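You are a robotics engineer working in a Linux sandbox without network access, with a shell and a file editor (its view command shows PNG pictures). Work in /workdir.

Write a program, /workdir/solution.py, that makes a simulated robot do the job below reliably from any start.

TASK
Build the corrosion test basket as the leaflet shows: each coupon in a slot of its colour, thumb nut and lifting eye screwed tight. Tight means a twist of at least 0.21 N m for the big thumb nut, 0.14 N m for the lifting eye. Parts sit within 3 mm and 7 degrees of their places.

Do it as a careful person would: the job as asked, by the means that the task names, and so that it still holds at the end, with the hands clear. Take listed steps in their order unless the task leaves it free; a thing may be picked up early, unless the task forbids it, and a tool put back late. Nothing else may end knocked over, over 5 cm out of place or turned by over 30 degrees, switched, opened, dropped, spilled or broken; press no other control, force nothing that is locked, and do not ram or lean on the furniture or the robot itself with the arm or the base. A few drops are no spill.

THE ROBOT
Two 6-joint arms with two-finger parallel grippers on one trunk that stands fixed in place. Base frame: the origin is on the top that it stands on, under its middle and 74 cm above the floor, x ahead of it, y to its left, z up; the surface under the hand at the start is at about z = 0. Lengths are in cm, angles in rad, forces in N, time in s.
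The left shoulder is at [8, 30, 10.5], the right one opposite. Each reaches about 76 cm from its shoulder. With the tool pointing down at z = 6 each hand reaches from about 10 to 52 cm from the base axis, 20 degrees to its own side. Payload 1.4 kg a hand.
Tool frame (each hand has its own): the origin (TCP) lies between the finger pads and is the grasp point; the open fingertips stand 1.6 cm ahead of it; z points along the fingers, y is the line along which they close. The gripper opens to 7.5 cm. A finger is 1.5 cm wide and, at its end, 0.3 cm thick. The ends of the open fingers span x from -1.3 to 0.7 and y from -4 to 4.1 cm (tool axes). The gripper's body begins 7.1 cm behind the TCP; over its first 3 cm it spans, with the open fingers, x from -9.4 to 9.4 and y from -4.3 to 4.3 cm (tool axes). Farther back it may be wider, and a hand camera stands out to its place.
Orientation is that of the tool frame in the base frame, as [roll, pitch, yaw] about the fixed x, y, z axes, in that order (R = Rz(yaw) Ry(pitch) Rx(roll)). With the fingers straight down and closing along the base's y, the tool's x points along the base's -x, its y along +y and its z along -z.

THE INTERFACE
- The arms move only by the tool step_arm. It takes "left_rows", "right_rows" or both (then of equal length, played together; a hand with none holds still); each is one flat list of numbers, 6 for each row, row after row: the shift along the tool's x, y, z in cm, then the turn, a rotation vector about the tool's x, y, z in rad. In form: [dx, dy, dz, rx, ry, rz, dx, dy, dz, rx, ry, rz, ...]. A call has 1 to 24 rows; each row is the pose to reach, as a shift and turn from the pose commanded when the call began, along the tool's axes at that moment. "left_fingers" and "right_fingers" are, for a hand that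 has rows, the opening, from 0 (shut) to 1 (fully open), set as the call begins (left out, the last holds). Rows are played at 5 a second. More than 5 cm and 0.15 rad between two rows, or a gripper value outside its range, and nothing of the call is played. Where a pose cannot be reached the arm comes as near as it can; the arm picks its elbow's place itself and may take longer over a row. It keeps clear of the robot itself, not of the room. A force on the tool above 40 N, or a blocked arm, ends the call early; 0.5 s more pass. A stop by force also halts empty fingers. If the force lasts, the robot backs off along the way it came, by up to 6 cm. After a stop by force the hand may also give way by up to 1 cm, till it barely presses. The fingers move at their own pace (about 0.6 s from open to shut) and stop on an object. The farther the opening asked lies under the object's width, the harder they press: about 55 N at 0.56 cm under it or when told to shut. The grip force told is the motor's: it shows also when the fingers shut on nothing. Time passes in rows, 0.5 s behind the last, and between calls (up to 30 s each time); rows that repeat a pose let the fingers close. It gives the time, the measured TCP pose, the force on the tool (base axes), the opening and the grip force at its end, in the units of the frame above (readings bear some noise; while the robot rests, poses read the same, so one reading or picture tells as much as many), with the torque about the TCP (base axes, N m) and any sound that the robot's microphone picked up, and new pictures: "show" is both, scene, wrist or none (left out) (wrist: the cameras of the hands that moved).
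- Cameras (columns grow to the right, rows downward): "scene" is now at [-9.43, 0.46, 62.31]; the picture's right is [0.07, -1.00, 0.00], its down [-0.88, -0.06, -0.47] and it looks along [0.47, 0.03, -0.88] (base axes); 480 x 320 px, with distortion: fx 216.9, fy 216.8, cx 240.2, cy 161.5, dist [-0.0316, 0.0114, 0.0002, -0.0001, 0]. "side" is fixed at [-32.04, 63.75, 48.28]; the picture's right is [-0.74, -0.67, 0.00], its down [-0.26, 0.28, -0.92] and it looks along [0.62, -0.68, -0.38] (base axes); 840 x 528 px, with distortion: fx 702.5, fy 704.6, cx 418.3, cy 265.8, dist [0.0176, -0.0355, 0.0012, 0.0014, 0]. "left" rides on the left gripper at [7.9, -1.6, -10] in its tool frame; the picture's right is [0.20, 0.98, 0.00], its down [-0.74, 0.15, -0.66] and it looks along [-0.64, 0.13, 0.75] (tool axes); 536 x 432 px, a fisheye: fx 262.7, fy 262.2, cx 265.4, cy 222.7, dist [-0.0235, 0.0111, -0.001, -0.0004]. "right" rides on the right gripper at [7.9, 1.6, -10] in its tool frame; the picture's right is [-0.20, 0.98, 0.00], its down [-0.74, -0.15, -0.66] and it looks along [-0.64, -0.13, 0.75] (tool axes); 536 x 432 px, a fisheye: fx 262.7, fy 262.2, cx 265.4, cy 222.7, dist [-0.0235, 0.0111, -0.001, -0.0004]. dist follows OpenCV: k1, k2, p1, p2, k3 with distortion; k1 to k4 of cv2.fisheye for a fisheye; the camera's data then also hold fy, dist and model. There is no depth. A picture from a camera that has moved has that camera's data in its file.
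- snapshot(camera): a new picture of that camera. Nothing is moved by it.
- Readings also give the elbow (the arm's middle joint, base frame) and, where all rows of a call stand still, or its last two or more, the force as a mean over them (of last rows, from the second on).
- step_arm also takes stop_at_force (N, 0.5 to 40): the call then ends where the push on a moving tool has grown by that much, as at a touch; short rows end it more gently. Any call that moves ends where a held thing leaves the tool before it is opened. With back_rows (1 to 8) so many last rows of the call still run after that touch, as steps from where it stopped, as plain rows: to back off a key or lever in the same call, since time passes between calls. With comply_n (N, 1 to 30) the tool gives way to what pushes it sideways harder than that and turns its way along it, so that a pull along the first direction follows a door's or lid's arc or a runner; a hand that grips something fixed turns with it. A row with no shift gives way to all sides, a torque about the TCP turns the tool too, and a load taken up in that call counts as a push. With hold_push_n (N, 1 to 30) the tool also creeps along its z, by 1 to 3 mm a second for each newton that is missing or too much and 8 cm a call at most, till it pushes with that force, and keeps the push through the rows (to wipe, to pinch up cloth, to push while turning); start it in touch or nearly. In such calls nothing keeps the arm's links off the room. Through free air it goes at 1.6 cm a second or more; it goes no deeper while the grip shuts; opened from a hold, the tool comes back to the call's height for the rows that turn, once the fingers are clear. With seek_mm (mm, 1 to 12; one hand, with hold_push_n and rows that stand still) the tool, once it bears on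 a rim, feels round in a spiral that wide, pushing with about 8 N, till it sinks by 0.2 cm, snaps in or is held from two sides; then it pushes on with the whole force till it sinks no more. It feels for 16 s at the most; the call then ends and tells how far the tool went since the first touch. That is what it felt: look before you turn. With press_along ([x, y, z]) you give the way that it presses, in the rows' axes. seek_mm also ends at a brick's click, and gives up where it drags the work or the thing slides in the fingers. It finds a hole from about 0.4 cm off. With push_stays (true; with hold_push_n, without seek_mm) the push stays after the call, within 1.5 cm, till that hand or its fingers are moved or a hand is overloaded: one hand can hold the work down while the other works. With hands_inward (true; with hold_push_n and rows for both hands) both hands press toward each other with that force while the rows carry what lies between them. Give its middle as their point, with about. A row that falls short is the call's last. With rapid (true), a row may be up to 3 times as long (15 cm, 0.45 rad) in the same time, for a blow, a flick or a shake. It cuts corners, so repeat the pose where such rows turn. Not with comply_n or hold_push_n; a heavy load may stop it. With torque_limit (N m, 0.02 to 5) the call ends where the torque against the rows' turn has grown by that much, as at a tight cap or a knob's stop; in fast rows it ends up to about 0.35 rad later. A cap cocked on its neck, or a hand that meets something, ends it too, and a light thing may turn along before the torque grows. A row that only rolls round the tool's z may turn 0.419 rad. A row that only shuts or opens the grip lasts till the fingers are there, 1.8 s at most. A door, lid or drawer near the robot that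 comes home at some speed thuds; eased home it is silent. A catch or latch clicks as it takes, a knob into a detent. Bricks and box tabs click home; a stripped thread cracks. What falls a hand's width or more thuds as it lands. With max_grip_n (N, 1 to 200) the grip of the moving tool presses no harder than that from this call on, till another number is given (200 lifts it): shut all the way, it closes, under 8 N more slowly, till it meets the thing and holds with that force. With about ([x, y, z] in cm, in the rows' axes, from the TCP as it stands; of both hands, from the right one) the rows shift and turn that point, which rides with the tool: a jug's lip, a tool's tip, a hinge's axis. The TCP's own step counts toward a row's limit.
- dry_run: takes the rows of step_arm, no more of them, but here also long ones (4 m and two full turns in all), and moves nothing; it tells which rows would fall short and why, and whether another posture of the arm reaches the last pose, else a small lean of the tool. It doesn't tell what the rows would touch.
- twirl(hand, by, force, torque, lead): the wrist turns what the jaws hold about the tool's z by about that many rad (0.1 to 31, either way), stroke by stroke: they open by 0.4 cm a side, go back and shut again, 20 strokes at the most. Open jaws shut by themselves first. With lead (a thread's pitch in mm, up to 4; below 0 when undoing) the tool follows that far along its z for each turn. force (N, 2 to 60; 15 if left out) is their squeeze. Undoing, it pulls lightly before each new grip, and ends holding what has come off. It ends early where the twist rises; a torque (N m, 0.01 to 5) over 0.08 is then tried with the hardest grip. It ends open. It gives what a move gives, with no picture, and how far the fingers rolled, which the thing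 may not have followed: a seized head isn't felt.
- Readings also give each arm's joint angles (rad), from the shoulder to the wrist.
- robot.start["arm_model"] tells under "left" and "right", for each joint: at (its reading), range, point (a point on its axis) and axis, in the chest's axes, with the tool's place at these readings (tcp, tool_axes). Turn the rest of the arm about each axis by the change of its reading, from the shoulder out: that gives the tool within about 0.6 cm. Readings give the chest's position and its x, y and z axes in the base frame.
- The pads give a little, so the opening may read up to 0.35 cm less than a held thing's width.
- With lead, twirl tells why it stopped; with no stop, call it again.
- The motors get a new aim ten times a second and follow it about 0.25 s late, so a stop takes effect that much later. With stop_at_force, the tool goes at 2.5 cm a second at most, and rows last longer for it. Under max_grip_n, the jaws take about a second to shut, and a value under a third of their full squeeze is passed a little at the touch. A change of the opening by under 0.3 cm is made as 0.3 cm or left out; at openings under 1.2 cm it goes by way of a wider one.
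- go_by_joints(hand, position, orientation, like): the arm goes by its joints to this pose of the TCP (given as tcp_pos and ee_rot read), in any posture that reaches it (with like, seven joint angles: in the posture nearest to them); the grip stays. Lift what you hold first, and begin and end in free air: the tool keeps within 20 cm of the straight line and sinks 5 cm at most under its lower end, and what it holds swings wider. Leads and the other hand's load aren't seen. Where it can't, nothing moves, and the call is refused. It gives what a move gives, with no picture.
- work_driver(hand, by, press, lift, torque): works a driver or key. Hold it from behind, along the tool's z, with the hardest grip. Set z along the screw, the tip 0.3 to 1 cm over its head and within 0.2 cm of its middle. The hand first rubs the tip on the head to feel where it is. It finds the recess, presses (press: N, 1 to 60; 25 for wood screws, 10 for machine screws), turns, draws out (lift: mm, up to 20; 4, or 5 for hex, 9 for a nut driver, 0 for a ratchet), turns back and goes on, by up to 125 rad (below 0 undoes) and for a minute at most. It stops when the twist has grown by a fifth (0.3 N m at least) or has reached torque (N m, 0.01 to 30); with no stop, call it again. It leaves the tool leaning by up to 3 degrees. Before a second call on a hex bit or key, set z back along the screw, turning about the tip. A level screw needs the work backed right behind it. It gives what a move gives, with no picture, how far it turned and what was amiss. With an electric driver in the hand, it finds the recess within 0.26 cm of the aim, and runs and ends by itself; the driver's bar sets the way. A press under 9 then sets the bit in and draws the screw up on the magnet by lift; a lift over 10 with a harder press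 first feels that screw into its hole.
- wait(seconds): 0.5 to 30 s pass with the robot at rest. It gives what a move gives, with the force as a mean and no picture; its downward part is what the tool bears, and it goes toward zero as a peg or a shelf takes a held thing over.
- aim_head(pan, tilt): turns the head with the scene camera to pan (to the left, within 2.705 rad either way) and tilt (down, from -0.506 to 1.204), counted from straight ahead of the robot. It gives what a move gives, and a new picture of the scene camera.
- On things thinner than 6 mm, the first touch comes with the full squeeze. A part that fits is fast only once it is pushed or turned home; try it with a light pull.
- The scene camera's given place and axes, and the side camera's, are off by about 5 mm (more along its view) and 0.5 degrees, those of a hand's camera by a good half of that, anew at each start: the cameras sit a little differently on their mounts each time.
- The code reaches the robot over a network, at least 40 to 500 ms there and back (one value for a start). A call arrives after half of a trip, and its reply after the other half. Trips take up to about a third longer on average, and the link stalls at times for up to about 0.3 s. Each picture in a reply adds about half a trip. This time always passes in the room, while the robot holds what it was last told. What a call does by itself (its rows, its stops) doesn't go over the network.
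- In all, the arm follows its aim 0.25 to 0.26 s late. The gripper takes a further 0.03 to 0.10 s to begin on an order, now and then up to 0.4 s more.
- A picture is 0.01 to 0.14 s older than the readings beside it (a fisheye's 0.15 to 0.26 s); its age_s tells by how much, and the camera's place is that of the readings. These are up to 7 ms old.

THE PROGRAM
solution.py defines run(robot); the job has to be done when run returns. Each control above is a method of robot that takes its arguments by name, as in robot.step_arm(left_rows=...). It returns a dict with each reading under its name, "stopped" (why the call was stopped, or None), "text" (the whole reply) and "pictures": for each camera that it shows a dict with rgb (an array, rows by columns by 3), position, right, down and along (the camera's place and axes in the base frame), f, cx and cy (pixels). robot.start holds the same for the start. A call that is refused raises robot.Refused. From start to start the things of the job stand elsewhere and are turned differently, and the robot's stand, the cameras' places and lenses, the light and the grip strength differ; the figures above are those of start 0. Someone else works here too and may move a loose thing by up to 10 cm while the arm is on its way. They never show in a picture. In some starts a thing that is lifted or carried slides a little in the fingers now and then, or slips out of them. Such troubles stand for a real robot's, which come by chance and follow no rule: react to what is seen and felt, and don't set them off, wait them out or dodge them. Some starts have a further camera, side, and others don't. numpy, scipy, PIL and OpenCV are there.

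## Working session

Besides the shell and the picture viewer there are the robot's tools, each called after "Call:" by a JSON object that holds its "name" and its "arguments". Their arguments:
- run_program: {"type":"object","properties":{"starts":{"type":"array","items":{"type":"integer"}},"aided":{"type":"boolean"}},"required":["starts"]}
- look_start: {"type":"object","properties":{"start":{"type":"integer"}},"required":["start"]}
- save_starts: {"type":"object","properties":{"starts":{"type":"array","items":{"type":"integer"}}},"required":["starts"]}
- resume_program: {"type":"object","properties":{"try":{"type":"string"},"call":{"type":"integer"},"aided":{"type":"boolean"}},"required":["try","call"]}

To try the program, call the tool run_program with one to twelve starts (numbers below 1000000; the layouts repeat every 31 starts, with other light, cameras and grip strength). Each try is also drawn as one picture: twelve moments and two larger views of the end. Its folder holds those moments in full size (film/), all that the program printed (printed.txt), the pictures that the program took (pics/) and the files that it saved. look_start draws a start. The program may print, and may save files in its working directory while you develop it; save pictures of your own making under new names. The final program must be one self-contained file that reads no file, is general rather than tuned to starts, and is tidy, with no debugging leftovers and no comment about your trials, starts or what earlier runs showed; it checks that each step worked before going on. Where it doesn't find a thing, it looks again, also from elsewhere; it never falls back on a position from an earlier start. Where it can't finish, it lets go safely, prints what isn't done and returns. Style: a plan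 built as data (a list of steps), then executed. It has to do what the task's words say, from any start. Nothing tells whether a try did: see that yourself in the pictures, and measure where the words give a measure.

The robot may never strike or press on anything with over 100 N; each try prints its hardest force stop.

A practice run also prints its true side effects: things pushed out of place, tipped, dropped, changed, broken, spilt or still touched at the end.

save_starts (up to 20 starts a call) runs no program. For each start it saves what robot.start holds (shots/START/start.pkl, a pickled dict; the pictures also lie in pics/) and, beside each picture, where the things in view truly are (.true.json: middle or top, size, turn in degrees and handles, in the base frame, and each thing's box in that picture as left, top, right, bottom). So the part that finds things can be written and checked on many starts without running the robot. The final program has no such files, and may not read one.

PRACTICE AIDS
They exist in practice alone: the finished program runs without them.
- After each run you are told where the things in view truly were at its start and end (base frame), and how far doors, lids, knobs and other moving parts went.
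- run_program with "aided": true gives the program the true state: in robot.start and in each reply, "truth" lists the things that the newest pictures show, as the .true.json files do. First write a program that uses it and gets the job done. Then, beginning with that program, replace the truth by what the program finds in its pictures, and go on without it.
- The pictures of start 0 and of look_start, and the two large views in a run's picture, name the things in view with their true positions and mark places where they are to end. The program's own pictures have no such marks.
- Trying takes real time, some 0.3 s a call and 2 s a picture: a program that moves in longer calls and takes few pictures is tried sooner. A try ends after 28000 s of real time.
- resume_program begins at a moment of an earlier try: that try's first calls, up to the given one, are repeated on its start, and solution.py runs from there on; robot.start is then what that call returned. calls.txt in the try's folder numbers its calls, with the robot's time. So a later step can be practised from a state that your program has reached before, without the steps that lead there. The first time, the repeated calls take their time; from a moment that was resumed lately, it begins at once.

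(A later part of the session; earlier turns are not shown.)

```bash
cd /workdir; ls; ls src tools dev; diff -r src scratch/src_047 && echo same; wc -l src/*; cat tools/build.sh
```

```text
dev
pics
runs
scratch
shots
solution.py
src
start0
tools
dev:
ba.py
ba2.py
base.py
c1.py
d0.py
d1.py
d2.py
d3.py
d4.py
d5.py
d6.py
e1.py
e2.py
e3.py
e4.py
e5.py
e6.py
e7.py
e8.py
harness.py
lib.py
map.py
off.py
p1.py
p2.py
p3.py
p4.py
p5.py
p6.py
r1.py
r2.py
r3.py
r4.py
r5.py
res.py
s1.py
s2.py
s3.py
slip.py
stats.py
t1.py
t10.py
t11.py
t12.py
t13.py
t14.py
t15.py
t16.py
t17.py
t18.py
t19.py
t2.py
t20.py
t21.py
t3.py
t4.py
t5.py
t6.py
t7.py
t8.py
t9.py
trace.py
v1.py
views.py
viz.py
x.py

src:
a_geom.py
b_kin.py
c_vision.py
d_fit.py
e1_parts.py
e2_survey.py
e3_fallen.py
f_arm.py
g_bench.py
h_plan.py
i_sight.py
j_skills.py
k_job.py

tools:
L.sh
S.sh
build.sh
cam.py
ed.py
enters.py
fits.py
inhand.py
jumps.py
kin.py
mont.py
rect.py
tab.py
same
    90 src/a_geom.py
    83 src/b_kin.py
   162 src/c_vision.py
    65 src/d_fit.py
   295 src/e1_parts.py
   134 src/e2_survey.py
    78 src/e3_fallen.py
   221 src/f_arm.py
   192 src/g_bench.py
   346 src/h_plan.py
   223 src/i_sight.py
   465 src/j_skills.py
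    45 src/k_job.py
  2399 total
#!/bin/bash
# build.sh [dev files...]
cd /workdir; python3 - <<'PY'
import glob
open('solution.py', 'w').write('\n\n\n'.join(open(p).read().strip('\n') for p in sorted(glob.glob('src/*.py'))) + '\n')
PY
if [ $# -gt 0 ]; then cat dev/harness.py "$@" >> solution.py; fi
python3 -c "import ast;ast.parse(open('/workdir/solution.py').read())"
```

```bash
cd /workdir; cat src/j_skills.py
```

```text
# ---------------------------------------------------------------- handling the parts

# Places to try around a seat. They reach farther along x, the way in which a part can slide between the fingers.
PECKS = [AXIS] * 2 + sorted((polar(0.1 * np.sqrt(i), 2.4 * i) for i in range(2, 90)),
                            key=lambda place: np.hypot(place[0], 2 * place[1]))[:30]
PITCH, RACK_DEPTH = 0.125, 1.4
ATTEMPTS = 10
WIGGLES = np.array([0, 2, -2, 4, -4, 6, -6, 9, -9]) * DEG


class Builder:
    """Carries out the steps of the plan."""

    def __init__(self, robot, plan):
        self.bench, self.plan = Bench(robot), plan
        self.eyes, self.planner = Eyes(self.bench), Planner(self.bench)
        self.things, self.arms = self.bench.things, list(self.bench.arms.values())
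        self.backdrop = None

    # ------------------------------------------------------------ finding things

    def calibrate(self, step):
        """Finds how the cameras sit on the hands, and takes the arms out of the head's view."""
        for arm in self.arms:
            if not arm.parked:
                if not self.eyes.find_mount(arm, arm.look()):
                    self.eyes.find_mount(arm, arm.look())
                arm.follow(np.linspace(arm.joints, PARKED * [0, 1, 1, 1, 1, 1], 6)[1:])
                self.bench.park(arm)

    def find(self, step):
        """Finds everything, has a close look at it, and numbers the coupons like the slots of their colours."""
        self.survey([name for name in LOOKS if name not in self.things or not self.things[name].sighted])
        small = sorted(("sleeve", "nut", "eye"), key=lambda name: -self.things[name].middle[1])
        left = [name for name in small if self.things[name].middle[1] > 0]
        orders = {}
        for name in ["keeper", "carrier", "foot", *left, "rack", *small[len(left):]]:
            arm, view = self.locate(self.things[name])
            self.note_clutter()
            if name in ("carrier", "rack"):
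                orders[name] = self.sort_by_metal(arm, view, self.things[name])
        coupons = [thing for thing in self.things.values() if thing.kind == "coupon"]
        for slot, seat in zip(orders["carrier"], [coupons[i].local for i in orders["rack"]]):
            coupons[slot].local = seat
        for arm in sorted(self.arms, key=lambda arm: arm.parked):
            self.acquaint(arm)

    def acquaint(self, arm):
        """Has an arm look at the foot and the rack, if its calibration leaves their places open."""
        for name in ("foot", "rack"):
            if self.eyes.spread(arm, landmark=name)[:2].max() > 0.9:
                self.look_at(self.things[name], [arm])

    def note_clutter(self):
        """Takes for clutter whatever the head saw at first and no thing accounts for."""
        self.backdrop.explain(BASES + [row for thing in self.things.values() for row in thing.blocks()])
        self.bench.clutter = self.backdrop.clutter()

    def sort_by_metal(self, arm, view, thing):
        """The numbers of the two copper, the two brass and the two steel slots or coupons."""
        tints = self.eyes.tints(arm, view, thing)
        for arm, T in self.planner.viewpoints(thing, self.arms)[1:5] + [(None, None)]:
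            redness, greenness = tints.T
            by_redness = np.argsort(-redness)
            order = sorted(by_redness[:4], key=lambda i: greenness[i] - redness[i]) + list(by_redness[4:])
            distinct = -np.diff(redness[by_redness])[3] > 0.25 and np.diff((greenness - redness)[order])[1] > 0.08
            if distinct and np.isfinite(tints).all():
                return [int(i) for pair in np.reshape(order, (3, 2)) for i in sorted(pair)]
            if arm:
                self.bench.go(arm, T)
                view = self.eyes.look(arm, thing)
                if self.eyes.see(arm, view, thing):
                    fresh = self.eyes.tints(arm, view, thing)
                    tints = np.where(np.isnan(fresh), tints, fresh)
        raise Trouble(f"cannot tell the colours on the {thing.name}")

    def survey(self, names, doubted=()):
        """Finds these things roughly by their colours, less readily at the doubted places."""
        missing, best = list(names), {name: (0.2, None) for name in names}
        for number, survey in enumerate(self.eyes.outlooks()):
            known = [thing for thing in self.things.values() if thing.root.name not in missing]
            survey.explain([row for thing in known for row in thing.blocks()])
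            for name in list(missing):
                discs = [part for part in self.bench.family(self.things[name]) if part.kind in ("carrier", "keeper")] \
                    if name == "foot" and name in self.things else []
                for T, likeness in survey.candidates(name, max([part.middle[2] for part in discs], default=None)):
                    likeness *= 0.5 ** sum(norm(T[:2, 3] - place) < 2.5 for place in doubted)
                    if likeness > best[name][0]:
                        best[name] = likeness, T @ at(0, 0, 0, yaw_of(self.things[name].pose) if discs else 0)
                if best[name][1] is not None:
                    thing = self.bench.add(name, at_rest(name, best[name][1])[0])
                    survey.explain([row for member in self.bench.family(thing) for row in member.blocks()])
                if best[name][0] > 0.5:
                    missing.remove(name)
            if number == 0 and len(names) == len(LOOKS):
                self.backdrop = Survey(survey.view)
                self.note_clutter()
            if not missing:
                break
        lost = [name for name in names if best[name][1] is None]
        if lost:
            raise Trouble("cannot find the " + ", ".join(lost))

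    def look_at(self, thing, arms, tries=2):
        """Looks at a thing from above, and from elsewhere if it is not seen. Returns the arm and its view, or None."""
        for arm, T in self.planner.viewpoints(thing, arms)[:tries]:
            self.bench.go(arm, T, None if self.bench.borne_by(arm) else Arm.OPEN)
            view = self.eyes.look(arm, thing)
            if self.eyes.see(arm, view, thing):
                return arm, view
            if self.eyes.survey().is_bare(thing.middle):
                break
        return None

    def locate(self, thing):
        """Has a close look at a thing on the bench, and searches for it if it is not where it was."""
        doubted = []
        for attempt in range(5):
            if attempt and thing.kind in RESTS:
                return self.hunt(thing)
            if attempt:
                self.survey([thing.name], doubted[1:])
            seen = self.look_at(thing, self.arms)
            if seen:
                return seen
            doubted.append(thing.middle[:2])
        raise Trouble(f"cannot make out the {thing.name}")

    def seek(self, arm, thing):
        """Locates what an arm's camera has missed. If the other camera sees it unmoved, the arm calibrates again."""
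        before = thing.middle
        if self.locate(thing)[0] is not arm and norm(thing.middle - before) < 1.0:
            self.bench.calibration.doubt(arm.side)
            self.acquaint(arm)

    def inspect(self, thing, xy):
        """Looks at a place from two sides. Returns an arm and its view if the small part is there, however it lies."""
        flat = np.array([row for row in self.bench.obstacles(but=[thing]) if max(row[3:5]) > 5 and 0.5 < row[6] < 4])
        tops = [0.0, *flat[distances(np.r_[xy, 1.0], flat) < 4, 6]]
        self.bench.add(thing.name, at_rest(thing.kind, at(*xy, max(tops)))[0])
        surveys = []
        for arm, T in self.planner.viewpoints(thing, self.arms)[:2]:
            self.bench.go(arm, T, Arm.OPEN)
            surveys.append(self.eyes.single_out(self.eyes.survey(arm), thing, 0.25))
        T, match = Silhouettes(thing.kind, surveys).find(xy, tops, 4.0) if surveys else (None, 0.0)
        if match < 0.3:
            return None
        self.bench.add(thing.name, T)
        view = surveys[-1].view
        return (arm, view) if self.eyes.see(arm, view, thing) else self.look_at(thing, self.arms)

    def hunt(self, thing, away=0.0):
        """Searches the bench for a small part, at least so far away from its noted place. In vain, its note stays."""
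        noted, last, tried = (thing.local, thing.bearer, thing.posture), thing.middle, []
        for number, survey in enumerate(self.eyes.outlooks()):
            self.eyes.single_out(survey, thing, 0.5)
            if number == 0 and self.backdrop:
                survey.ignore_unchanged(self.backdrop)
            for xy in patches(survey, thing.kind, last)[:2 if number else 3] + [last[:2]]:
                if all(norm(xy - other) > 3 for other in tried):
                    tried.append(xy)
                    seen = self.inspect(thing, xy)
                    if seen and norm(thing.middle - last) >= away:
                        return seen
                    thing.local, thing.bearer, thing.posture = noted
        raise Trouble(f"cannot find the {thing.name}")

    def review(self):
        """Finds again whatever has left its place on the bench."""
        scene = self.eyes.survey()
        gone = [thing for thing in self.bench.borne_by(None) if scene.is_bare(thing.middle)]
        large = [thing.name for thing in gone if thing.kind not in RESTS]
        if large:
            self.survey(large)
        for thing in gone:
            self.locate(thing)

    # ------------------------------------------------------------ taking and leaving

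    def pick(self, thing, grip):
        """Takes hold of a thing and lifts it, unless it turns out to be elsewhere."""
        arm, handle, planned = grip.arm, grip.handle, thing.pose
        arm.handle, rise = handle, 3.0 if thing.lying else handle.hover
        target = inv(grip.bearer.pose) @ grip.goal if grip.bearer else grip.goal
        self.bench.go(arm, moved(planned @ grip.hold, rise * UP), handle.width + 1.8)
        if not self.eyes.see(arm, self.eyes.look(arm, thing), thing.root):
            self.seek(arm, thing.root)
            return
        change = twist(inv(planned) @ thing.pose)
        if norm(change[:3]) > 1.2 or norm(change[3:]) > 0.2:
            return
        T = thing.pose @ grip.hold
        if not arm.aim_known:
            arm.settle(moved(T, rise * UP), PAD, 1.0)
        arm.straight(moved(T, handle.press * UP), moved(T, rise * UP), pace=0.8)
        arm.settle(moved(T, handle.press * UP), PAD, 0.15)
        if handle.press:
            arm.straight(moved(T, -handle.press * UP), moved(T, handle.press * UP), pace=0.3)
        arm.fingers(0, handle.squeeze, 5)
        thing.origin = thing.local if thing.bearer else thing.grounded, thing.bearer
        thing.target = target, grip.bearer
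        off = twist(inv(arm.pose) @ thing.pose @ grip.hold) * [1, 0, 1, 0, 1, 0]
        thing.local, thing.bearer, arm.load = pose(off[:3], off[3:]) @ inv(grip.hold), arm, handle.weight
        if not handle.fits(arm.gap):
            raise Trouble(f"the fingers missed the {thing.name}")
        arm.straight(moved(arm.pose, 3.0 * UP), pace=0.7)

    def check_hold(self, thing):
        """Makes sure that the hand still has the thing, and sees how. Returns the picture."""
        arm = thing.bearer
        view = arm.look()
        if not arm.handle.fits(arm.gap):
            raise Trouble(f"the {thing.name} has slipped out of the fingers")
        self.eyes.see(arm, view, thing)
        return view

    def let_go(self, thing):
        """Opens the fingers where the thing rests at its target, and backs away."""
        arm, handle, T = thing.bearer, thing.bearer.handle, thing.bearer.pose
        arm.load = 0.0
        arm.play([arm.command_for(arm.joints)[0]] * 2)
        arm.fingers(handle.width + 0.9, rows=2)
        thing.local, thing.bearer = thing.target
        self.bench.withdraw(arm, T, handle.hover)

    def put_down(self, thing):
        """Leaves a held thing at its target, which is a seat in the rack or a place on the bench."""
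        arm, (goal, bearer) = thing.bearer, thing.target
        if bearer:
            self.insert(thing, RACK_DEPTH)
            self.let_go(thing)
            return
        self.bench.go(arm, moved(goal, 3.0 * UP) @ inv(thing.local))
        self.check_hold(thing)
        T = goal @ inv(thing.local)
        arm.straight(moved(T, -0.25 * UP), moved(T, 3.0 * UP), pace=0.5)
        self.let_go(thing)
        self.locate(self.bench.add(thing.name, goal))

    def fetch(self, step):
        """Takes the step's part in a grip that suits its place, after putting it down more handily if need be."""
        thing, base = self.things[step.part], self.things[step.on]
        for _ in range(8):
            if thing.held and thing.target[1] is base:
                T = self.planner.as_held(thing, base.pose @ step.seat, step.depth + 0.8)
                if T is not None:
                    thing.target = inv(base.pose) @ T, base
                    return
                thing.target = thing.origin
            if thing.held:
                self.put_down(thing)
            self.review()
            grip = self.planner.choose(thing, Goal(base.pose @ step.seat, base, step.depth + 0.8))
            if not grip.merit:
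                self.locate(thing.root)
                raise Trouble(f"no grip suits the {thing.name}")
            self.pick(thing, grip)
        raise Trouble(f"cannot get hold of the {thing.name}")

    # ------------------------------------------------------------ putting together

    def take_aim(self, thing, depth, first):
        """Sees the held part and its place in one picture, and brings it over that place.

        first tells with which of the three best viewpoints to begin."""
        arm, (seat, base) = thing.bearer, thing.target
        before, poses = base.pose, self.planner.aiming_poses(arm, thing, base.pose @ seat @ at(0, 0, depth))[:3]
        for T in poses[first:] + poses[:first]:
            self.bench.go(arm, T)
            if self.eyes.see(arm, self.check_hold(thing), base.root):
                break
        else:
            if not self.look_at(base.root, [arm]):
                self.seek(arm, base.root)
        if norm((base.pose - before)[:3, 3]) > 2.0:
            raise Trouble(f"the {base.name} has been moved")
        self.bench.approach(arm, base.pose @ seat @ at(0, 0, depth + 1.0) @ inv(thing.local))

    def push_to(self, arm, thing, seat, height, pace):
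        """Lowers the held part along the upright of its seat; returns by how much it stays above that height."""
        start, end = (seat @ at(0, 0, z) @ inv(thing.local) for z in (thing.height_over(seat), height))
        arm.straight(end, start, pace)
        return thing.height_over(seat) - height

    def enter(self, arm, thing, seat, height):
        """Holds the part just above the height at which it meets its guide, and tries whether it goes in.

        A hand that is held level gives way too easily to push the part down a chamfer, so it rubs it in."""
        T = seat @ at(0, 0, height + 0.35) @ inv(thing.local)
        arm.straight(T, pace=1.0)
        arm.settle(T, thing.local[:3, 3], 0.1)
        deep, least = (1.4, 0.62) if height > 3 else (1.0, 0.38)
        if self.push_to(arm, thing, seat, height - deep, 0.25) > deep - least and T[2, 2] > -0.7:
            arm.rub(moved(T, -(deep + 0.35) * UP))
        return thing.height_over(seat) < height - least

    def push_home(self, arm, thing, seat):
        """Whether the held part goes all the way down into its seat."""
        return self.push_to(arm, thing, seat, -0.45, 0.5) < 1.1

    def insert(self, thing, depth, catch=0.0):
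        """Lowers the held part into its place; where it does not go in at once, tries a little to each side.

        A part that meets the rim too early or too late has slid in the fingers."""
        arm, (seat, base), gripped, slid = thing.bearer, thing.target, thing.local, False
        for attempt, peck in enumerate(PECKS):
            if attempt in (0, 1, 6, 14, 22) or slid:
                self.take_aim(thing, depth, attempt // 6)
            goal = moved(base.pose @ seat, apply(at(0, 0, 0, closing_yaw(arm.pose)), peck))
            entered = self.enter(arm, thing, goal, depth)
            if entered and depth > 3:
                return self.slide_down(arm, thing, goal, depth, catch)
            if entered and self.push_home(arm, thing, goal):
                return
            slid = entered or 0.25 < thing.height_over(goal) - depth < 0.9
            if slid:
                thing.local = gripped
                thing.local = inv(arm.pose) @ moved(thing.pose, (depth - thing.height_over(goal)) * UP)
            self.push_to(arm, thing, goal, depth + 0.8, 0.6)
        raise Trouble(f"the {thing.name} does not go into its place")

    def slide_down(self, arm, thing, seat, depth, catch):
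        """Takes the held part down the rod. One that binds well down the rod slides home when the fingers ease."""
        for height in np.arange(depth - 3.5, catch + 0.9, -2.5):
            short = self.push_to(arm, thing, seat, height, 0.8)
            if short > 1.0 and not catch and height + short < depth - 2.5:
                return
            if short > 1.0:
                raise Trouble(f"the {thing.name} sticks on the rod")
        if catch:
            seat = next((seat @ at(0, 0, 0, yaw) for yaw in WIGGLES
                         if self.enter(arm, thing, seat @ at(0, 0, 0, yaw), catch)), seat)
        if not self.push_home(arm, thing, seat) and catch:
            raise Trouble(f"the {thing.name} does not go home")

    def confirm(self, arm, thing):
        """Makes sure that the thing is in its place, and searches for it if it is not seen there."""
        if not (self.eyes.see(arm, arm.look(), thing) or self.look_at(thing, self.arms, 3 + 3 * thing.mishaps)):
            thing.mishaps += 1
            if thing.kind in RESTS:
                self.hunt(thing)
            raise Trouble(f"the {thing.name} is not seen in its place")

    def fit(self, step):
        """Puts a part in its place."""
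        thing = self.things[step.part]
        if thing.bearer is not self.things[step.on]:
            self.fetch(step)
            self.insert(thing, step.depth, step.catch)
            self.let_go(thing)
        self.confirm(min(self.arms, key=lambda arm: arm.parked), thing)

    def sweep(self, arm, frame, hold, start, end):
        """Takes the tool round the upright of frame, from one angle to another."""
        angles = np.linspace(start, end, int(abs(end - start) / 0.3) + 2)[1:]
        arm.follow([arm.solve(frame @ at(0, 0, 0, angle) @ hold) for angle in angles], rapid=True)

    def screw(self, step):
        """Screws the part down in half turns, with smaller steps as the twist rises, until it is well past tight."""
        thing, base = self.things[step.part], self.things[step.on]
        grip = self.planner.stroke(thing, base.pose @ step.seat)
        if not grip.merit:
            raise Trouble(f"no hand can turn the {thing.name}")
        arm, hold, facing = grip.arm, grip.hold, closing_yaw(grip.hold)
        arm.handle = grip.handle
        angle = wrap(yaw_of(inv(step.seat) @ thing.local) - facing, PI) if thing.kind == "eye" else PI / 2
        self.bench.go(arm, base.pose @ step.seat @ at(0, 0, 0, angle) @ hold, STROKE_GAP)
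        if not self.eyes.see(arm, arm.look(), base):
            self.seek(arm, base)
            raise Trouble(f"the {base.name} is not where it was")
        frame, torque, strained = base.pose @ step.seat, step.torque, 0.0
        arm.settle(frame @ at(0, 0, 0, angle) @ hold, PAD)
        for _ in range(int(2 * step.depth / PITCH) + 8):
            arm.fingers(0, 60, 3)
            while angle > 1e-6 - PI / 2:
                turn = min(PI / 6 if torque < 0.5 * step.torque else 0.14, angle + PI / 2)
                self.sweep(arm, frame, hold, angle, angle - turn)
                angle, torque = angle - turn, arm.twisting()
                thing.local = at(*thing.local[:3, 3], yaw_of(step.seat) + facing + angle)
                strained = (strained + turn) * (torque > 1.2 * step.torque)
                if strained > 0.2 and (torque > step.torque + 0.15 or strained > 1.0):
                    arm.fingers(STROKE_GAP, rows=2)
                    thing.local[:3, 3] = step.seat[:3, 3]
                    self.bench.withdraw(arm, arm.pose, 3.0)
                    base.sighted = False  # The twist may have turned it on the bench.
                    return self.confirm(arm, thing)
            arm.fingers(STROKE_GAP, rows=2)
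            self.sweep(arm, frame, hold, angle, PI / 2)
            angle = PI / 2
        raise Trouble(f"the {thing.name} does not get tight")

    def stand(self, step):
        """Stands the foot where the hands can work on it, after making room for it if need be."""
        foot, rest = self.things[step.part], self.plan[self.plan.index(step) + 1:]
        for attempt in range(8):
            thing = self.bench.held()
            if thing:
                self.put_down(thing)
            if thing is foot:
                return
            self.review()
            grip, cost = self.planner.station(rest)
            in_the_way = self.planner.clearing(rest) if cost > 20 and attempt < 4 else None
            if not in_the_way and not grip:
                return
            self.pick(*in_the_way or (foot, grip))
        raise Trouble("cannot get hold of the foot")

    # ------------------------------------------------------------ carrying out a step

    def recover(self, step):
        """Gets the hands clear after a mishap, and finds out what has become of the part that was held."""
        thing, arm = self.bench.held(), min(self.arms, key=lambda arm: arm.parked)
        places = [(local, bearer, bearer.pose @ local if bearer else local)
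                  for local, bearer in ((thing.target, thing.origin) if thing else ())]
        under = [place for place in places if norm((place[2] - thing.pose)[:2, 3]) < 3.0]
        if thing and arm.handle.fits(arm.gap):
            for _, bearer, T in under[:1]:
                rise = (step.depth if bearer is self.things.get(step.on) else RACK_DEPTH) + 1.0 - thing.height_over(T)
                if rise > 0:
                    arm.straight(moved(arm.pose, rise * UP), pace=0.8)
            return
        if thing:
            fallen, arm.load = at_rest(thing.kind, at(*thing.middle[:2], 0, yaw_of(thing.pose)))[0], 0.0
            thing.local, thing.bearer = under[0][:2] if under else (fallen, None)
            thing.mishaps += 1
            if thing.bearer is None:
                self.bench.add(thing.name, thing.local)
        if arm.handle and not arm.parked:
            arm.fingers(max(arm.gap, arm.handle.width + 1.2))
            self.bench.withdraw(arm, arm.pose, arm.handle.hover)
        if thing and thing.kind in RESTS:
            if not (under and (thing.bearer is None or thing.mishaps % 2) and self.look_at(thing, [arm])):
                self.hunt(thing)
        elif thing and not (under and self.look_at(thing, [arm])):
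            self.locate(self.bench.add(thing.name, fallen))

    def perform(self, step):
        """Carries out a step, and tries again after a mishap.

        Where it keeps failing with a small part on the bench, something else may have been taken for that part."""
        thing = self.things.get(step.part)
        for attempt in range(ATTEMPTS):
            try:
                if attempt:
                    self.recover(step)
                if attempt % 4 == 3 and thing and thing.kind in RESTS and thing.bearer is None:
                    self.hunt(thing, away=3.0)
                return getattr(self, step.action)(step)
            except Trouble:
                if attempt == ATTEMPTS - 1:
                    raise

    def finish(self, step):
        """Puts back whatever is still held, and takes both hands away."""
        thing = self.bench.held()
        if thing:
            thing.target = thing.origin
            self.put_down(thing)
        for arm in self.arms:
            self.bench.park(arm)
```

```bash
cd /workdir; cat src/e3_fallen.py src/e2_survey.py src/i_sight.py
```

```text
# ---------------------------------------------------------------- finding a small part, however it lies

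COLOURS = {"rack": set(), "sleeve": {"blue"}, "coupon": {"warm", "dark"}, "nut": {"dark"},
           "carrier": {"white", "warm", "dark"},
           **{kind: {"white", "grey"} for kind in ("foot", "keeper", "guard", "washer", "eye")}}


def skin(kind, count=300):
    """Points spread over a part's surface, and normals as long as the area that each stands for."""
    hulls = [ConvexHull(corners(*row)) for row in KINDS[kind][1]]
    triangles = np.concatenate([hull.points[hull.simplices] for hull in hulls])
    normals = np.concatenate([hull.equations[:, :3] for hull in hulls])
    areas = np.linalg.norm(np.cross(triangles[:, 1] - triangles[:, 0], triangles[:, 2] - triangles[:, 0]), axis=1) / 2
    chosen = np.searchsorted(np.cumsum(areas), (np.arange(count) + 0.5) / count * areas.sum())
    shares = np.random.default_rng(0).dirichlet((1, 1, 1), count)
    return (shares[..., None] * triangles[chosen]).sum(1), normals[chosen] * areas.sum() / count


def patches(survey, kind, near):
    """Places that show about as much of a part's colours as the part would; those near a given place first."""
    mask = cv2.morphologyEx(survey.mask(1.0, *COLOURS[kind]).astype(np.uint8), cv2.MORPH_OPEN, np.ones((2, 2)))
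    _, _, stats, middles = cv2.connectedComponentsWithStats(mask)
    ratios = stats[1:, cv2.CC_STAT_AREA] * CELL ** 2 / (np.linalg.norm(skin(kind)[1], axis=1).sum() / 3)
    places = MAP_CORNER + CELL * middles[1:, ::-1]
    likeness = np.minimum(ratios, 2 / ratios).clip(0, 1) / (1 + np.linalg.norm(places - near[:2], axis=1) / 25)
    return [places[i] for i in np.argsort(-likeness) if likeness[i] > 0.08]


class Silhouettes:
    """Finds the pose in which a part covers most of its own colours, and least of others, in a few surveys."""

    def __init__(self, kind, surveys):
        self.kind, self.random = kind, np.random.default_rng(0)
        self.points, self.normals = skin(kind)
        worth = np.array([(name in COLOURS[kind]) - (name in BACKGROUND) for name in Survey.NAMES], np.float32)
        self.pictures = [(survey.view, cv2.GaussianBlur(worth[survey.colours], (0, 0), 0.8)) for survey in surveys]

    def match(self, places, every=1):
        """For each place, the solid angle of the part's colours less that of others, and the whole solid angle."""
        poses, net, whole = lain(self.kind, places), 0.0, 0.0
        for view, worth in self.pictures:
            T = inv(view.pose) @ poses
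            axes = np.swapaxes(T[:, :3, :3], 1, 2)
            points = self.points[::every] @ axes + T[:, None, :3, 3]
            facing = np.maximum(-(self.normals[::every] @ axes * points).sum(2), 0)
            angles = facing / np.linalg.norm(points, axis=2) ** 3
            uv = view.pixels(points).astype(np.float32)
            net += (angles * cv2.remap(worth, uv[..., 0], uv[..., 1], cv2.INTER_LINEAR)).sum(1)
            whole += angles.sum(1)
        return net, whole

    def climb(self, places, spread):
        """Breeds the best of these places with ever smaller changes. Returns the best one and its match."""
        for round_number in range(14):
            best = places[np.argsort(-self.match(places, 3 if round_number < 7 else 1)[0])[:25]]
            changes = self.random.normal(size=(175, 6)) * spread * 0.8 ** round_number
            places = np.r_[best, np.repeat(best, 7, 0) + changes]
        return best[0], *np.ravel(self.match(best[:1]))

    def find(self, xy, tops, span):
        """The part's pose within span of xy, resting on one of the tops or leaning, and how well it matches there."""
        scatter = lambda place, spread: place + self.random.uniform(-1, 1, (1500, 6)) * spread
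        level, options = np.array([0.4, 0.4, 0, 0.2, 0, 0]), []
        for top in tops:
            for height, tilt, roll in RESTS[self.kind]:
                place = self.climb(scatter([*xy, top + height, 0, tilt, roll], [span, span, 0, PI, 0, 0]), level)[0]
                options += [self.climb(scatter(place + [0, 0, 0, half, 0, 0], level)[:200], level / 2)
                            for half in (0, PI)]
        place, net, whole = max(options, key=lambda option: option[1])
        if self.kind in ("coupon", "guard") and len(self.pictures) > 1:
            free = np.array([1, 1, 1, 0.5, 0.5, 0.5 * (self.kind == "coupon")])
            places = np.r_[scatter(place, 2 * free), scatter([*xy, 3, 0, 1, 0], [2, 2, 2, PI, 0.7, PI * free[5]])]
            leaning = self.climb(places, 0.4 * free)
            lowest = apply(lain(self.kind, leaning[0]), self.points)[:, 2].min()
            if leaning[1] > 1.2 * net and -0.8 < lowest < max(tops) + 0.8:
                place, net, whole = leaning
        return lain(self.kind, place), net / whole
# ---------------------------------------------------------------- finding things by their colours
# A colour is told by its brightness, redness and greenness, as logarithms and relative to the bench top.

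PALETTE = {"bench": (0, 0, 0), "shade": (-0.4, 0, 0), "white": (0.55, 0.42, 0.22), "grey": (0.15, 0.31, 0.13),
           "dark": (-0.6, 0.33, 0.15), "blue": (-0.42, -0.5, -0.29), "purple": (-0.32, 0.35, -0.21),
           "warm": (0.1, 0.9, 0.45)}
TONE_WEIGHTS = (0.55, 1, 1.3)
# The height at which a thing shows its colours, its radius there, and the least share of each group of colours.
LOOKS = {
    "rack": (1.8, 5.4, [(0.6, "purple")]),
    "carrier": (1.8, 5.4, [(0.5, "white"), (0.08, "warm"), (0.9, "white", "warm", "grey", "dark")]),
    "foot": (1.5, 5.7, [(0.92, "white")]),
    "keeper": (0.8, 5.4, [(0.9, "grey")]),
    "sleeve": (2.0, 1.0, [(0.8, "blue")]),
    "nut": (0.8, 1.5, [(0.9, "dark")]),
    "eye": (1.0, 1.9, [(0.55, "white", "grey")]),
}
BACKGROUND = ("bench", "shade", "purple")
BUILT_ON = [(0.95, "white", "grey", "warm", "dark", "blue")]
CELL, MAP_CORNER = 0.4, np.array([-10.0, -60.0])
MAP = np.stack(np.meshgrid(*[MAP_CORNER[i] + CELL * np.arange(n) for i, n in enumerate((200, 320))], indexing="ij"), -1)
IN_REACH = (np.abs(MAP - [28, 0]) < [34, 50]).all(2) & (np.abs(MAP[..., 1]) < 30 + MAP[..., 0])


def disc(radius):
    reach = np.arange(-int(radius / CELL), int(radius / CELL) + 1) * CELL
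    return (np.hypot(*np.meshgrid(reach, reach)) <= radius).astype(np.uint8)


def cells_of(points):
    index = np.rint((np.asarray(points)[..., :2] - MAP_CORNER) / CELL).astype(int)
    return tuple(np.clip(index[..., i], 0, MAP.shape[i] - 1) for i in range(2))


class Survey:
    """A view with each pixel put to a colour of the palette, or marked as part of a known thing."""

    NAMES = list(PALETTE) + ["known"]

    def __init__(self, view):
        self.view = view
        logs = np.log(cv2.GaussianBlur(view.rgb, (0, 0), 0.5) + 4)
        rows, cols, inside = self.pixels_of(0.0)
        top = logs[rows, cols][inside]
        blueness = top[:, 2] - top[:, 0]
        bench = np.median(top[blueness > np.percentile(blueness, 97) - 0.15], 0)
        red, green, blue = np.moveaxis(logs - bench, -1, 0)
        self.tones = np.stack([green, red - blue, green - blue], -1)
        misfit = (((self.tones[:, :, None] - list(PALETTE.values())) * TONE_WEIGHTS) ** 2).sum(-1)
        self.colours = misfit.argmin(-1).astype(np.uint8)

    def ignore_unchanged(self, earlier):
        """Marks the pixels that look as they did in an earlier survey from the same place."""
        change = cv2.GaussianBlur(self.tones - earlier.tones, (0, 0), 0.8) * TONE_WEIGHTS
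        self.colours[np.linalg.norm(change, axis=2) < 0.1] = self.NAMES.index("known")

    def pixels_of(self, height):
        uv = self.view.project(np.dstack([MAP, np.full(MAP.shape[:2], height)]))
        rows, cols = (np.clip(np.rint(uv[..., 1 - i]).astype(int), 0, self.view.rgb.shape[i] - 1) for i in range(2))
        return rows, cols, self.view.inside(uv)

    def among(self, names):
        return np.isin(np.arange(len(self.NAMES)), [self.NAMES.index(name) for name in names])[self.colours]

    def cover(self, points, but=()):
        """Marks the pixels that the hull of these points covers, but for those of some colours."""
        if (apply(inv(self.view.pose), points)[:, 2] > 0).all():
            hull = cv2.convexHull(np.rint(self.view.project(points)).astype(np.int32))
            inside = cv2.fillConvexPoly(np.zeros_like(self.colours), hull, 1) > 0
            self.colours[inside & ~self.among(but)] = self.NAMES.index("known")

    def explain(self, blocks, margin=0.7, but=()):
        for row in blocks:
            self.cover(corners(*row, margin), but)

    def ignore_wide(self, point, width):
        """Marks whatever is neither bench nor rack, and would be wider than this at the distance of the point."""
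        radius = width / 2 * self.view.focal[0] / norm(point - self.view.pose[:3, 3])
        solid = ~self.among((*BACKGROUND, "known"))
        cores = cv2.distanceTransform(solid.astype(np.uint8), cv2.DIST_L2, 5) > radius
        near = cv2.distanceTransform((~cores).astype(np.uint8), cv2.DIST_L2, 5) < 1.6 * radius
        self.colours[near & solid] = self.NAMES.index("known")

    def mask(self, height, *names):
        """The map's cells that show one of these colours."""
        rows, cols, inside = self.pixels_of(height)
        return self.among(names)[rows, cols] & inside

    def share(self, height, radius, *names):
        kernel = disc(radius).astype(np.float32)
        return cv2.filter2D(self.mask(height, *names).astype(np.float32), -1, kernel / kernel.sum())

    def likeness(self, kind, top):
        """How much each cell looks like a thing of this kind, built on up to top, with bare bench around it."""
        height, radius, groups = (top, 5.4, BUILT_ON) if top else LOOKS[kind]
        unknown = np.maximum(1 - self.share(height, radius, "known"), 0.3)
        within = np.prod([np.minimum(self.share(level, radius, *names) / unknown / least, 1)
                          for least, *names in groups for level in {height, LOOKS[kind][0]}], 0)
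        within *= 0.3 + 0.7 * unknown
        middle = self.share(height, radius + 0.5, *{name for _, *names in groups for name in names})
        if kind == "rack":
            return within * middle
        inner, outer = disc(radius + 1.0).sum(), disc(radius + 2.6).sum()
        bare = [self.share(height, radius + more, "bench", "shade", "blue")
                + 0.65 * self.share(height, radius + more, "known") for more in (1.0, 2.6)]
        around = (bare[1] * outer - bare[0] * inner) / (outer - inner)
        return within * (0.7 + 0.3 * middle) * np.clip((around - 0.4) / 0.5, 0.2, 1)

    def candidates(self, kind, top=None, count=4):
        """Places where a thing of this kind may stand, the likeliest first, with their likeness."""
        likeness, found = self.likeness(kind, top) * IN_REACH, []
        while len(found) < count and likeness.max() > 0.1:
            cell = np.unravel_index(likeness.argmax(), likeness.shape)
            found.append((self.rack_at(MAP[cell]) if kind == "rack" else at(*MAP[cell]), likeness[cell]))
            likeness[np.linalg.norm(MAP - MAP[cell], axis=2) < 2 * LOOKS[kind][1] + 1] = 0
        return found

    def rack_at(self, xy):
        purple = cv2.morphologyEx(self.mask(1.8, "purple").astype(np.uint8), cv2.MORPH_OPEN, disc(0.5))
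        patches = cv2.connectedComponents(cv2.morphologyEx(purple, cv2.MORPH_CLOSE, disc(2.0)))[1]
        points = MAP[(patches == patches[cells_of(xy)]) & (purple > 0)]
        middle, (length, width), degrees = cv2.minAreaRect(np.r_[points, [xy]].astype(np.float32))
        return at(*middle, 0, wrap(degrees * DEG + (PI / 2 if width > length else 0), PI))

    def is_bare(self, xy):
        return self.share(0.8, 1.2, "bench", "shade")[cells_of(xy)] > 0.95

    def clutter(self):
        """Each cell's distance from whatever stands on the bench, ahead of the robot, and is not known."""
        taken = self.mask(0.0, *self.NAMES[2:-1]) & (MAP[..., 0] > 16)
        taken = cv2.morphologyEx(taken.astype(np.uint8), cv2.MORPH_OPEN, disc(0.9))
        return CELL * cv2.distanceTransform(1 - taken, cv2.DIST_L2, 5)




# ---------------------------------------------------------------- seeing

OUTLOOKS = [("right", 45, -14), ("right", 24, -12), ("left", 22, -15), ("left", 24, 12), ("left", 45, 14),
            ("right", 22, 15)]
# How far a part may be shifted in its seat, and by how many degrees it may lean there.
PLAY_IN = {"rack": (0.4, 8), "carrier": (0.1, 4)}


class Eyes:
    """Finds things in the pictures and keeps the bench's notes up to date."""

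    def __init__(self, bench):
        self.bench = bench

    def survey(self, arm=None):
        """The colours in a new picture of the head's camera, or of an open hand's."""
        survey = Survey(arm.look() if arm else View(self.bench.robot.snapshot(camera="scene")["pictures"]["scene"]))
        survey.explain(BASES + [UPPER_ARMS[side] for side, other in self.bench.arms.items() if other.parked])
        if arm:
            for way in (1, -1):
                outline = [(x, way * y, z) for y in (3.4, 6.2) for x, z in ((1, 2), (-1, 2), (1, -7), (-10, -7))]
                survey.cover(apply(arm.pose, outline))
            survey.colours[int(0.6 * len(survey.colours)):] = Survey.NAMES.index("known")
        return survey

    def outlooks(self):
        """Surveys of the bench: from the head, then from the hands where they are empty."""
        bench = self.bench
        for arm in bench.arms.values():
            bench.park(arm)
        bench.robot.aim_head(pan=0.0, tilt=1.1)
        yield self.survey()
        for side, x, y in OUTLOOKS:
            arm = bench.arms[side]
            if not bench.borne_by(arm):
                bench.go(arm, tool((x, y, 0), heading(side, (x, y)), 0.55) @ at(0, 0, -23), Arm.OPEN)
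                yield self.survey(arm)

    def single_out(self, survey, thing, margin):
        """Leaves out of a survey what might be taken for this small part."""
        for other in self.bench.things.values():
            if other is not thing and COLOURS[other.kind]:
                survey.explain(other.blocks(), margin, COLOURS[thing.kind] - COLOURS[other.kind])
        survey.ignore_wide(thing.middle, 4.8)
        return survey

    def screens(self, arm, but):
        """The solids that may hide something from the arm's camera."""
        others = [thing for thing in self.bench.things.values() if thing not in but]
        return [solid_at(arm.pose, solid) for solid in hand_solids(arm.gap)] \
            + [solid for thing in others for solid in thing.solids(thing.pose)]

    @staticmethod
    def model(frame, shown, members=()):
        """The edges of the shown things in the axes of frame; each of the members may hide them."""
        poses = {thing: inv(frame) @ thing.pose for thing in [*shown, *members]}
        solids = {thing: thing.solids(poses[thing]) for thing in members}

        def edges(eye):
            rows = []
            for thing in shown:
                own = placed(poses[thing], thing.edges(apply(inv(poses[thing]), eye)))
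                others = [solid for other in members if other is not thing for solid in solids[other]]
                rows.append(own[~hidden(eye, own[:, :3] + 0.12 * UP, others, 0.08)])
            return np.concatenate(rows)
        return edges

    def find_mount(self, arm, view):
        """Finds the camera's place on the hand from the outline of the open fingers."""
        calibration, edges = self.bench.calibration, finger_edges(arm.gap)
        predict = lambda state: inv(arm.mount @ calibration.mount_error(arm.side, state))
        spread, reaches = [0.3] * 3 + [0.004] * 3, (9, 7, 5, 3, 2, 1.5, 1.5)
        found = fit(view, lambda eye: edges, view.pose @ predict(None), spread, (), reaches)
        noise = np.diag(np.square([0.02, 0.01, 0.03, 0.003, 0.003, 0.003]))
        return found.share > 0.7 and calibration.update(predict, calibration.slots[arm.side][9:15],
                                                        inv(view.pose) @ found.pose, found.information, noise)

    def spread(self, arm, T=None, landmark=None):
        """How far something at T, or a landmark, may seem to lie off, by what the calibration does not know."""
        calibration = self.bench.calibration
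        slots = np.r_[calibration.slots[arm.side], calibration.slots.get(landmark, ())].astype(int)
        predict = lambda state: inv(arm.camera(state)) @ (calibration.landmark(landmark, state) if landmark else T)
        J = calibration.jacobian(predict, slots)
        return np.sqrt(np.diag(J @ calibration.covariance @ J.T + 4 * calibration.PLAY))

    def sight(self, arm, view, thing, in_passing=False):
        """Fits a landmark with what it bears, and lets the calibration learn from it."""
        calibration, name, family = self.bench.calibration, thing.name, self.bench.family(thing)
        shown = [member for member in family if name == "rack" or member.kind in Calibration.LANDMARKS]
        model, screens = self.model(thing.pose, shown, family), self.screens(arm, family)
        spread = self.spread(arm, landmark=name)
        heights = np.array([0, -1, 1, -2, 2]) * max(spread[2], 0.2)
        guesses, span = [calibration.landmark(name) @ at(0, 0, z) for z in heights], max(2.5 * spread[:2].max(), 0.8)
        if in_passing and (span > 2.5 or len(visible_edges(view, model, guesses[0], screens)) < 60):
            return False
        loose, step = np.maximum(spread, [0.5, 0.5, 0.25, 0, 0, 0.05]), max(0.12, span / 18)
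        reaches = (3, 2, 1.5, 1.5) if spread[3:].max() < 0.012 else (8, 6, 5, 4, 3, 2, 1.5, 1.5)
        if not thing.sighted and name == "rack":
            guesses = [guess @ at(0, 0, 0, yaw * DEG + half)
                       for guess in guesses for yaw in (-4, 0, 4) for half in (0, PI)]
        elif not thing.sighted:
            def round_edges(eye):
                edges = model(eye)
                return edges[np.abs(np.linalg.norm(edges[:, :2], axis=1) - 3.5) > 2.05]
            turn = 55 if len(family) > 1 else 180
            guess = search(view, round_edges, guesses, span, step, screens)
            rough = fit(view, round_edges, guess, loose, screens, reaches)
            guesses, span = [rough.pose @ at(0, 0, 0, yaw) for yaw in np.arange(-turn, turn, 2.5) * DEG], 0.0
        found = fit(view, model, search(view, model, guesses, span, step, screens), loose, screens, reaches)
        yaw_known = thing.sighted or found.information[5, 5] >= 1e4
        if found.share < (0.75 if in_passing else 0.6) or found.count < 25 or not yaw_known:
            return False
        seen = inv(view.pose) @ found.pose
        learn = lambda: calibration.update(lambda state: inv(arm.camera(state)) @ calibration.landmark(name, state),
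                                           np.r_[calibration.slots[arm.side], calibration.slots[name]],
                                           seen, found.information / (4 if in_passing else 1), calibration.PLAY)
        if not (thing.sighted and learn()):
            if in_passing:
                return False
            calibration.put(name, found.pose, (2.0, 2.0, 0.3))
            level = abs(found.pose[2, 3]) < 1.0 and tilt_of(found.pose) < 2.5 * DEG
            if not (learn() or level and found.share > 0.8):
                return False
        for landmark in self.bench.borne_by(None):
            if landmark.name in Calibration.LANDMARKS:
                landmark.local = calibration.landmark(landmark.name)
        view.pose = arm.camera()
        if not in_passing:
            thing.local, thing.sighted = view.pose @ seen, True
        return True

    def look(self, arm, but):
        """A picture of the arm's camera; the calibration learns from the landmarks that it shows besides this thing."""
        view = arm.look()
        for thing in self.bench.borne_by(None):
            if thing.name in Calibration.LANDMARKS and thing.sighted and thing is not but.root \
                    and norm(thing.middle - view.pose[:3, 3]) < 38:
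                self.sight(arm, view, thing, in_passing=True)
        return view

    def spot(self, arm, view, thing):
        """Fits a small part on the bench; a guard rod that lies, both ways round."""
        frame, screens, lying = thing.pose @ inv(thing.posture), self.screens(arm, [thing]), thing.lying
        frame, options = at(*frame[:2, 3], 0, yaw_of(frame)), []
        spread = [1, 1, self.spread(arm, frame)[2], 0.005, 0.005, 0.2 if lying else 0.01]
        any_way = thing.kind == "eye" and not thing.sighted
        yaws = np.arange(0, 360, 12) if any_way else (0, -3, 3, -6, 6) if lying else (0,)
        guesses, two_ways = [frame @ at(0, 0, 0, yaw * DEG) for yaw in yaws], lying and thing.kind == "guard"
        edges = LYING_EDGES.get(thing.kind, thing.edges) if lying else thing.edges
        for posture in [thing.posture, thing.posture @ end_for_end(thing.shape[-1][-1])][:1 + two_ways]:
            model = lambda eye: placed(posture, edges(apply(inv(posture), eye)))
            guess = search(view, model, guesses, 2.0 if thing.sighted else 3.5, 0.15, screens)
            options.append((fit(view, model, guess, spread, screens), posture))
        found, posture = max(options, key=lambda option: option[0].count)
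        if found.share < (0.4 if thing.kind in LYING_EDGES else 0.55) or found.count < 15:
            return False
        thing.local, thing.posture, thing.sighted = at(*found.pose[:3, 3], yaw_of(found.pose)) @ posture, posture, True
        return True

    def variants(self, frame, thing):
        """The thing's edges as they are lit on the bench, and, less to be trusted, against any background."""
        lit = self.model(frame, [thing])
        return (lit, 0.0), (lambda eye: np.maximum(lit(eye), [-np.inf] * 9 + [1]), 0.1)

    def refine(self, arm, view, thing):
        """Whether a part is seen where it is to sit on another."""
        if thing.deceives(view.pose[:3, 3]):
            return False
        screens, spread = self.screens(arm, [thing]), [0.08, 0.08, 0.1, 0.02, 0.02, 0.05]
        least = {"eye": 0.35, "coupon": 0.55}.get(thing.kind, 0.48)
        for yaw in np.array([0, 15, -15, 30, 45]) * DEG if thing.kind == "eye" else (0.0,):
            for model, doubt in self.variants(thing.pose, thing):
                guess = thing.pose @ at(0, 0, 0, yaw)
                if thing.bearer.kind in PLAY_IN:
                    span, most = PLAY_IN[thing.bearer.kind]
                    leaning = [guess @ pose(rotvec=(tilt * DEG, 0, 0)) for tilt in range(-most, most + 1, 2)]
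                    guess = search(view, model, leaning, span, 0.1, screens)
                found = fit(view, model, guess, spread, screens, (3, 2, 1.5, 1.5))
                if found.share - doubt > least and found.count >= 8:
                    return True
        return False

    def in_hand(self, arm, view, thing):
        """Fits a held part, which may have slid or swivelled between the fingers."""
        frame, screens = arm.pose @ pose(PAD), self.screens(arm, [thing])
        swivelled, options = [frame @ pose(rotvec=(0, angle * DEG, 0)) for angle in range(-15, 16, 3)], []
        sunk = [moved(frame, -depth * UP) for depth in np.arange(-0.2, 1.45, 0.05)]
        for model, handicap in self.variants(frame, thing):
            slid = search(view, model, swivelled, 0.9, 0.1, screens, frame[:3, [0, 2]].T)
            for guess, doubt in ((frame, 0.0), (search(view, model, sunk, 0.0, 1.0, screens), 0.05), (slid, 0.22)):
                found = fit(view, model, guess, [0.15, 0.05, 0.08, 0.01, 0.025, 0.015], screens, (4, 3, 2, 1.5, 1.5))
                options.append((found.share * (found.count >= 8) - doubt - handicap, found.pose))
        share, T = max(options, key=lambda option: option[0])
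        if share > 0.4:
            thing.local = inv(arm.pose) @ T @ inv(frame) @ thing.pose
        return share > 0.4

    def see(self, arm, view, thing):
        """Fits a thing wherever it is noted to be; False if it is not there."""
        if thing.bearer is arm:
            return self.in_hand(arm, view, thing)
        if thing.bearer is not None:
            return self.see(arm, view, thing.root) and self.refine(arm, view, thing)
        return self.sight(arm, view, thing) if thing.name in Calibration.LANDMARKS else self.spot(arm, view, thing)

    def tints(self, arm, view, thing):
        """Redness and greenness of the carrier's six slot marks or the rack's six coupons; NaN for one not seen."""
        if thing.kind == "carrier":
            marks = [(x, y, 1.82) for x in np.linspace(2.9, 4.3, 5) for y in (-0.56, 0.56)]
            patches = [(thing, apply(thing.pose @ at(0, 0, 0, i * PI / 3), marks)) for i in range(6)]
        else:
            face = [(x, 0, z) for x in (-0.5, 0, 0.5) for z in np.linspace(3.5, 6.5, 5)]
            patches = [(part, apply(part.pose, face)) for part in self.bench.borne_by(thing) if part.kind == "coupon"]
        tints = np.full((6, 2), np.nan)
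        for i, (part, points) in enumerate(patches):
            uv = view.project(points)
            clear = view.inside(uv) & ~hidden(view.pose[:3, 3], points, self.screens(arm, [part]), 0.1)
            if clear.sum() >= 3:
                red, green, blue = np.log(np.maximum(np.median(view.sample(uv[clear]), 0), 0) + 4)
                tints[i] = red - blue, green - blue
        return tints
```

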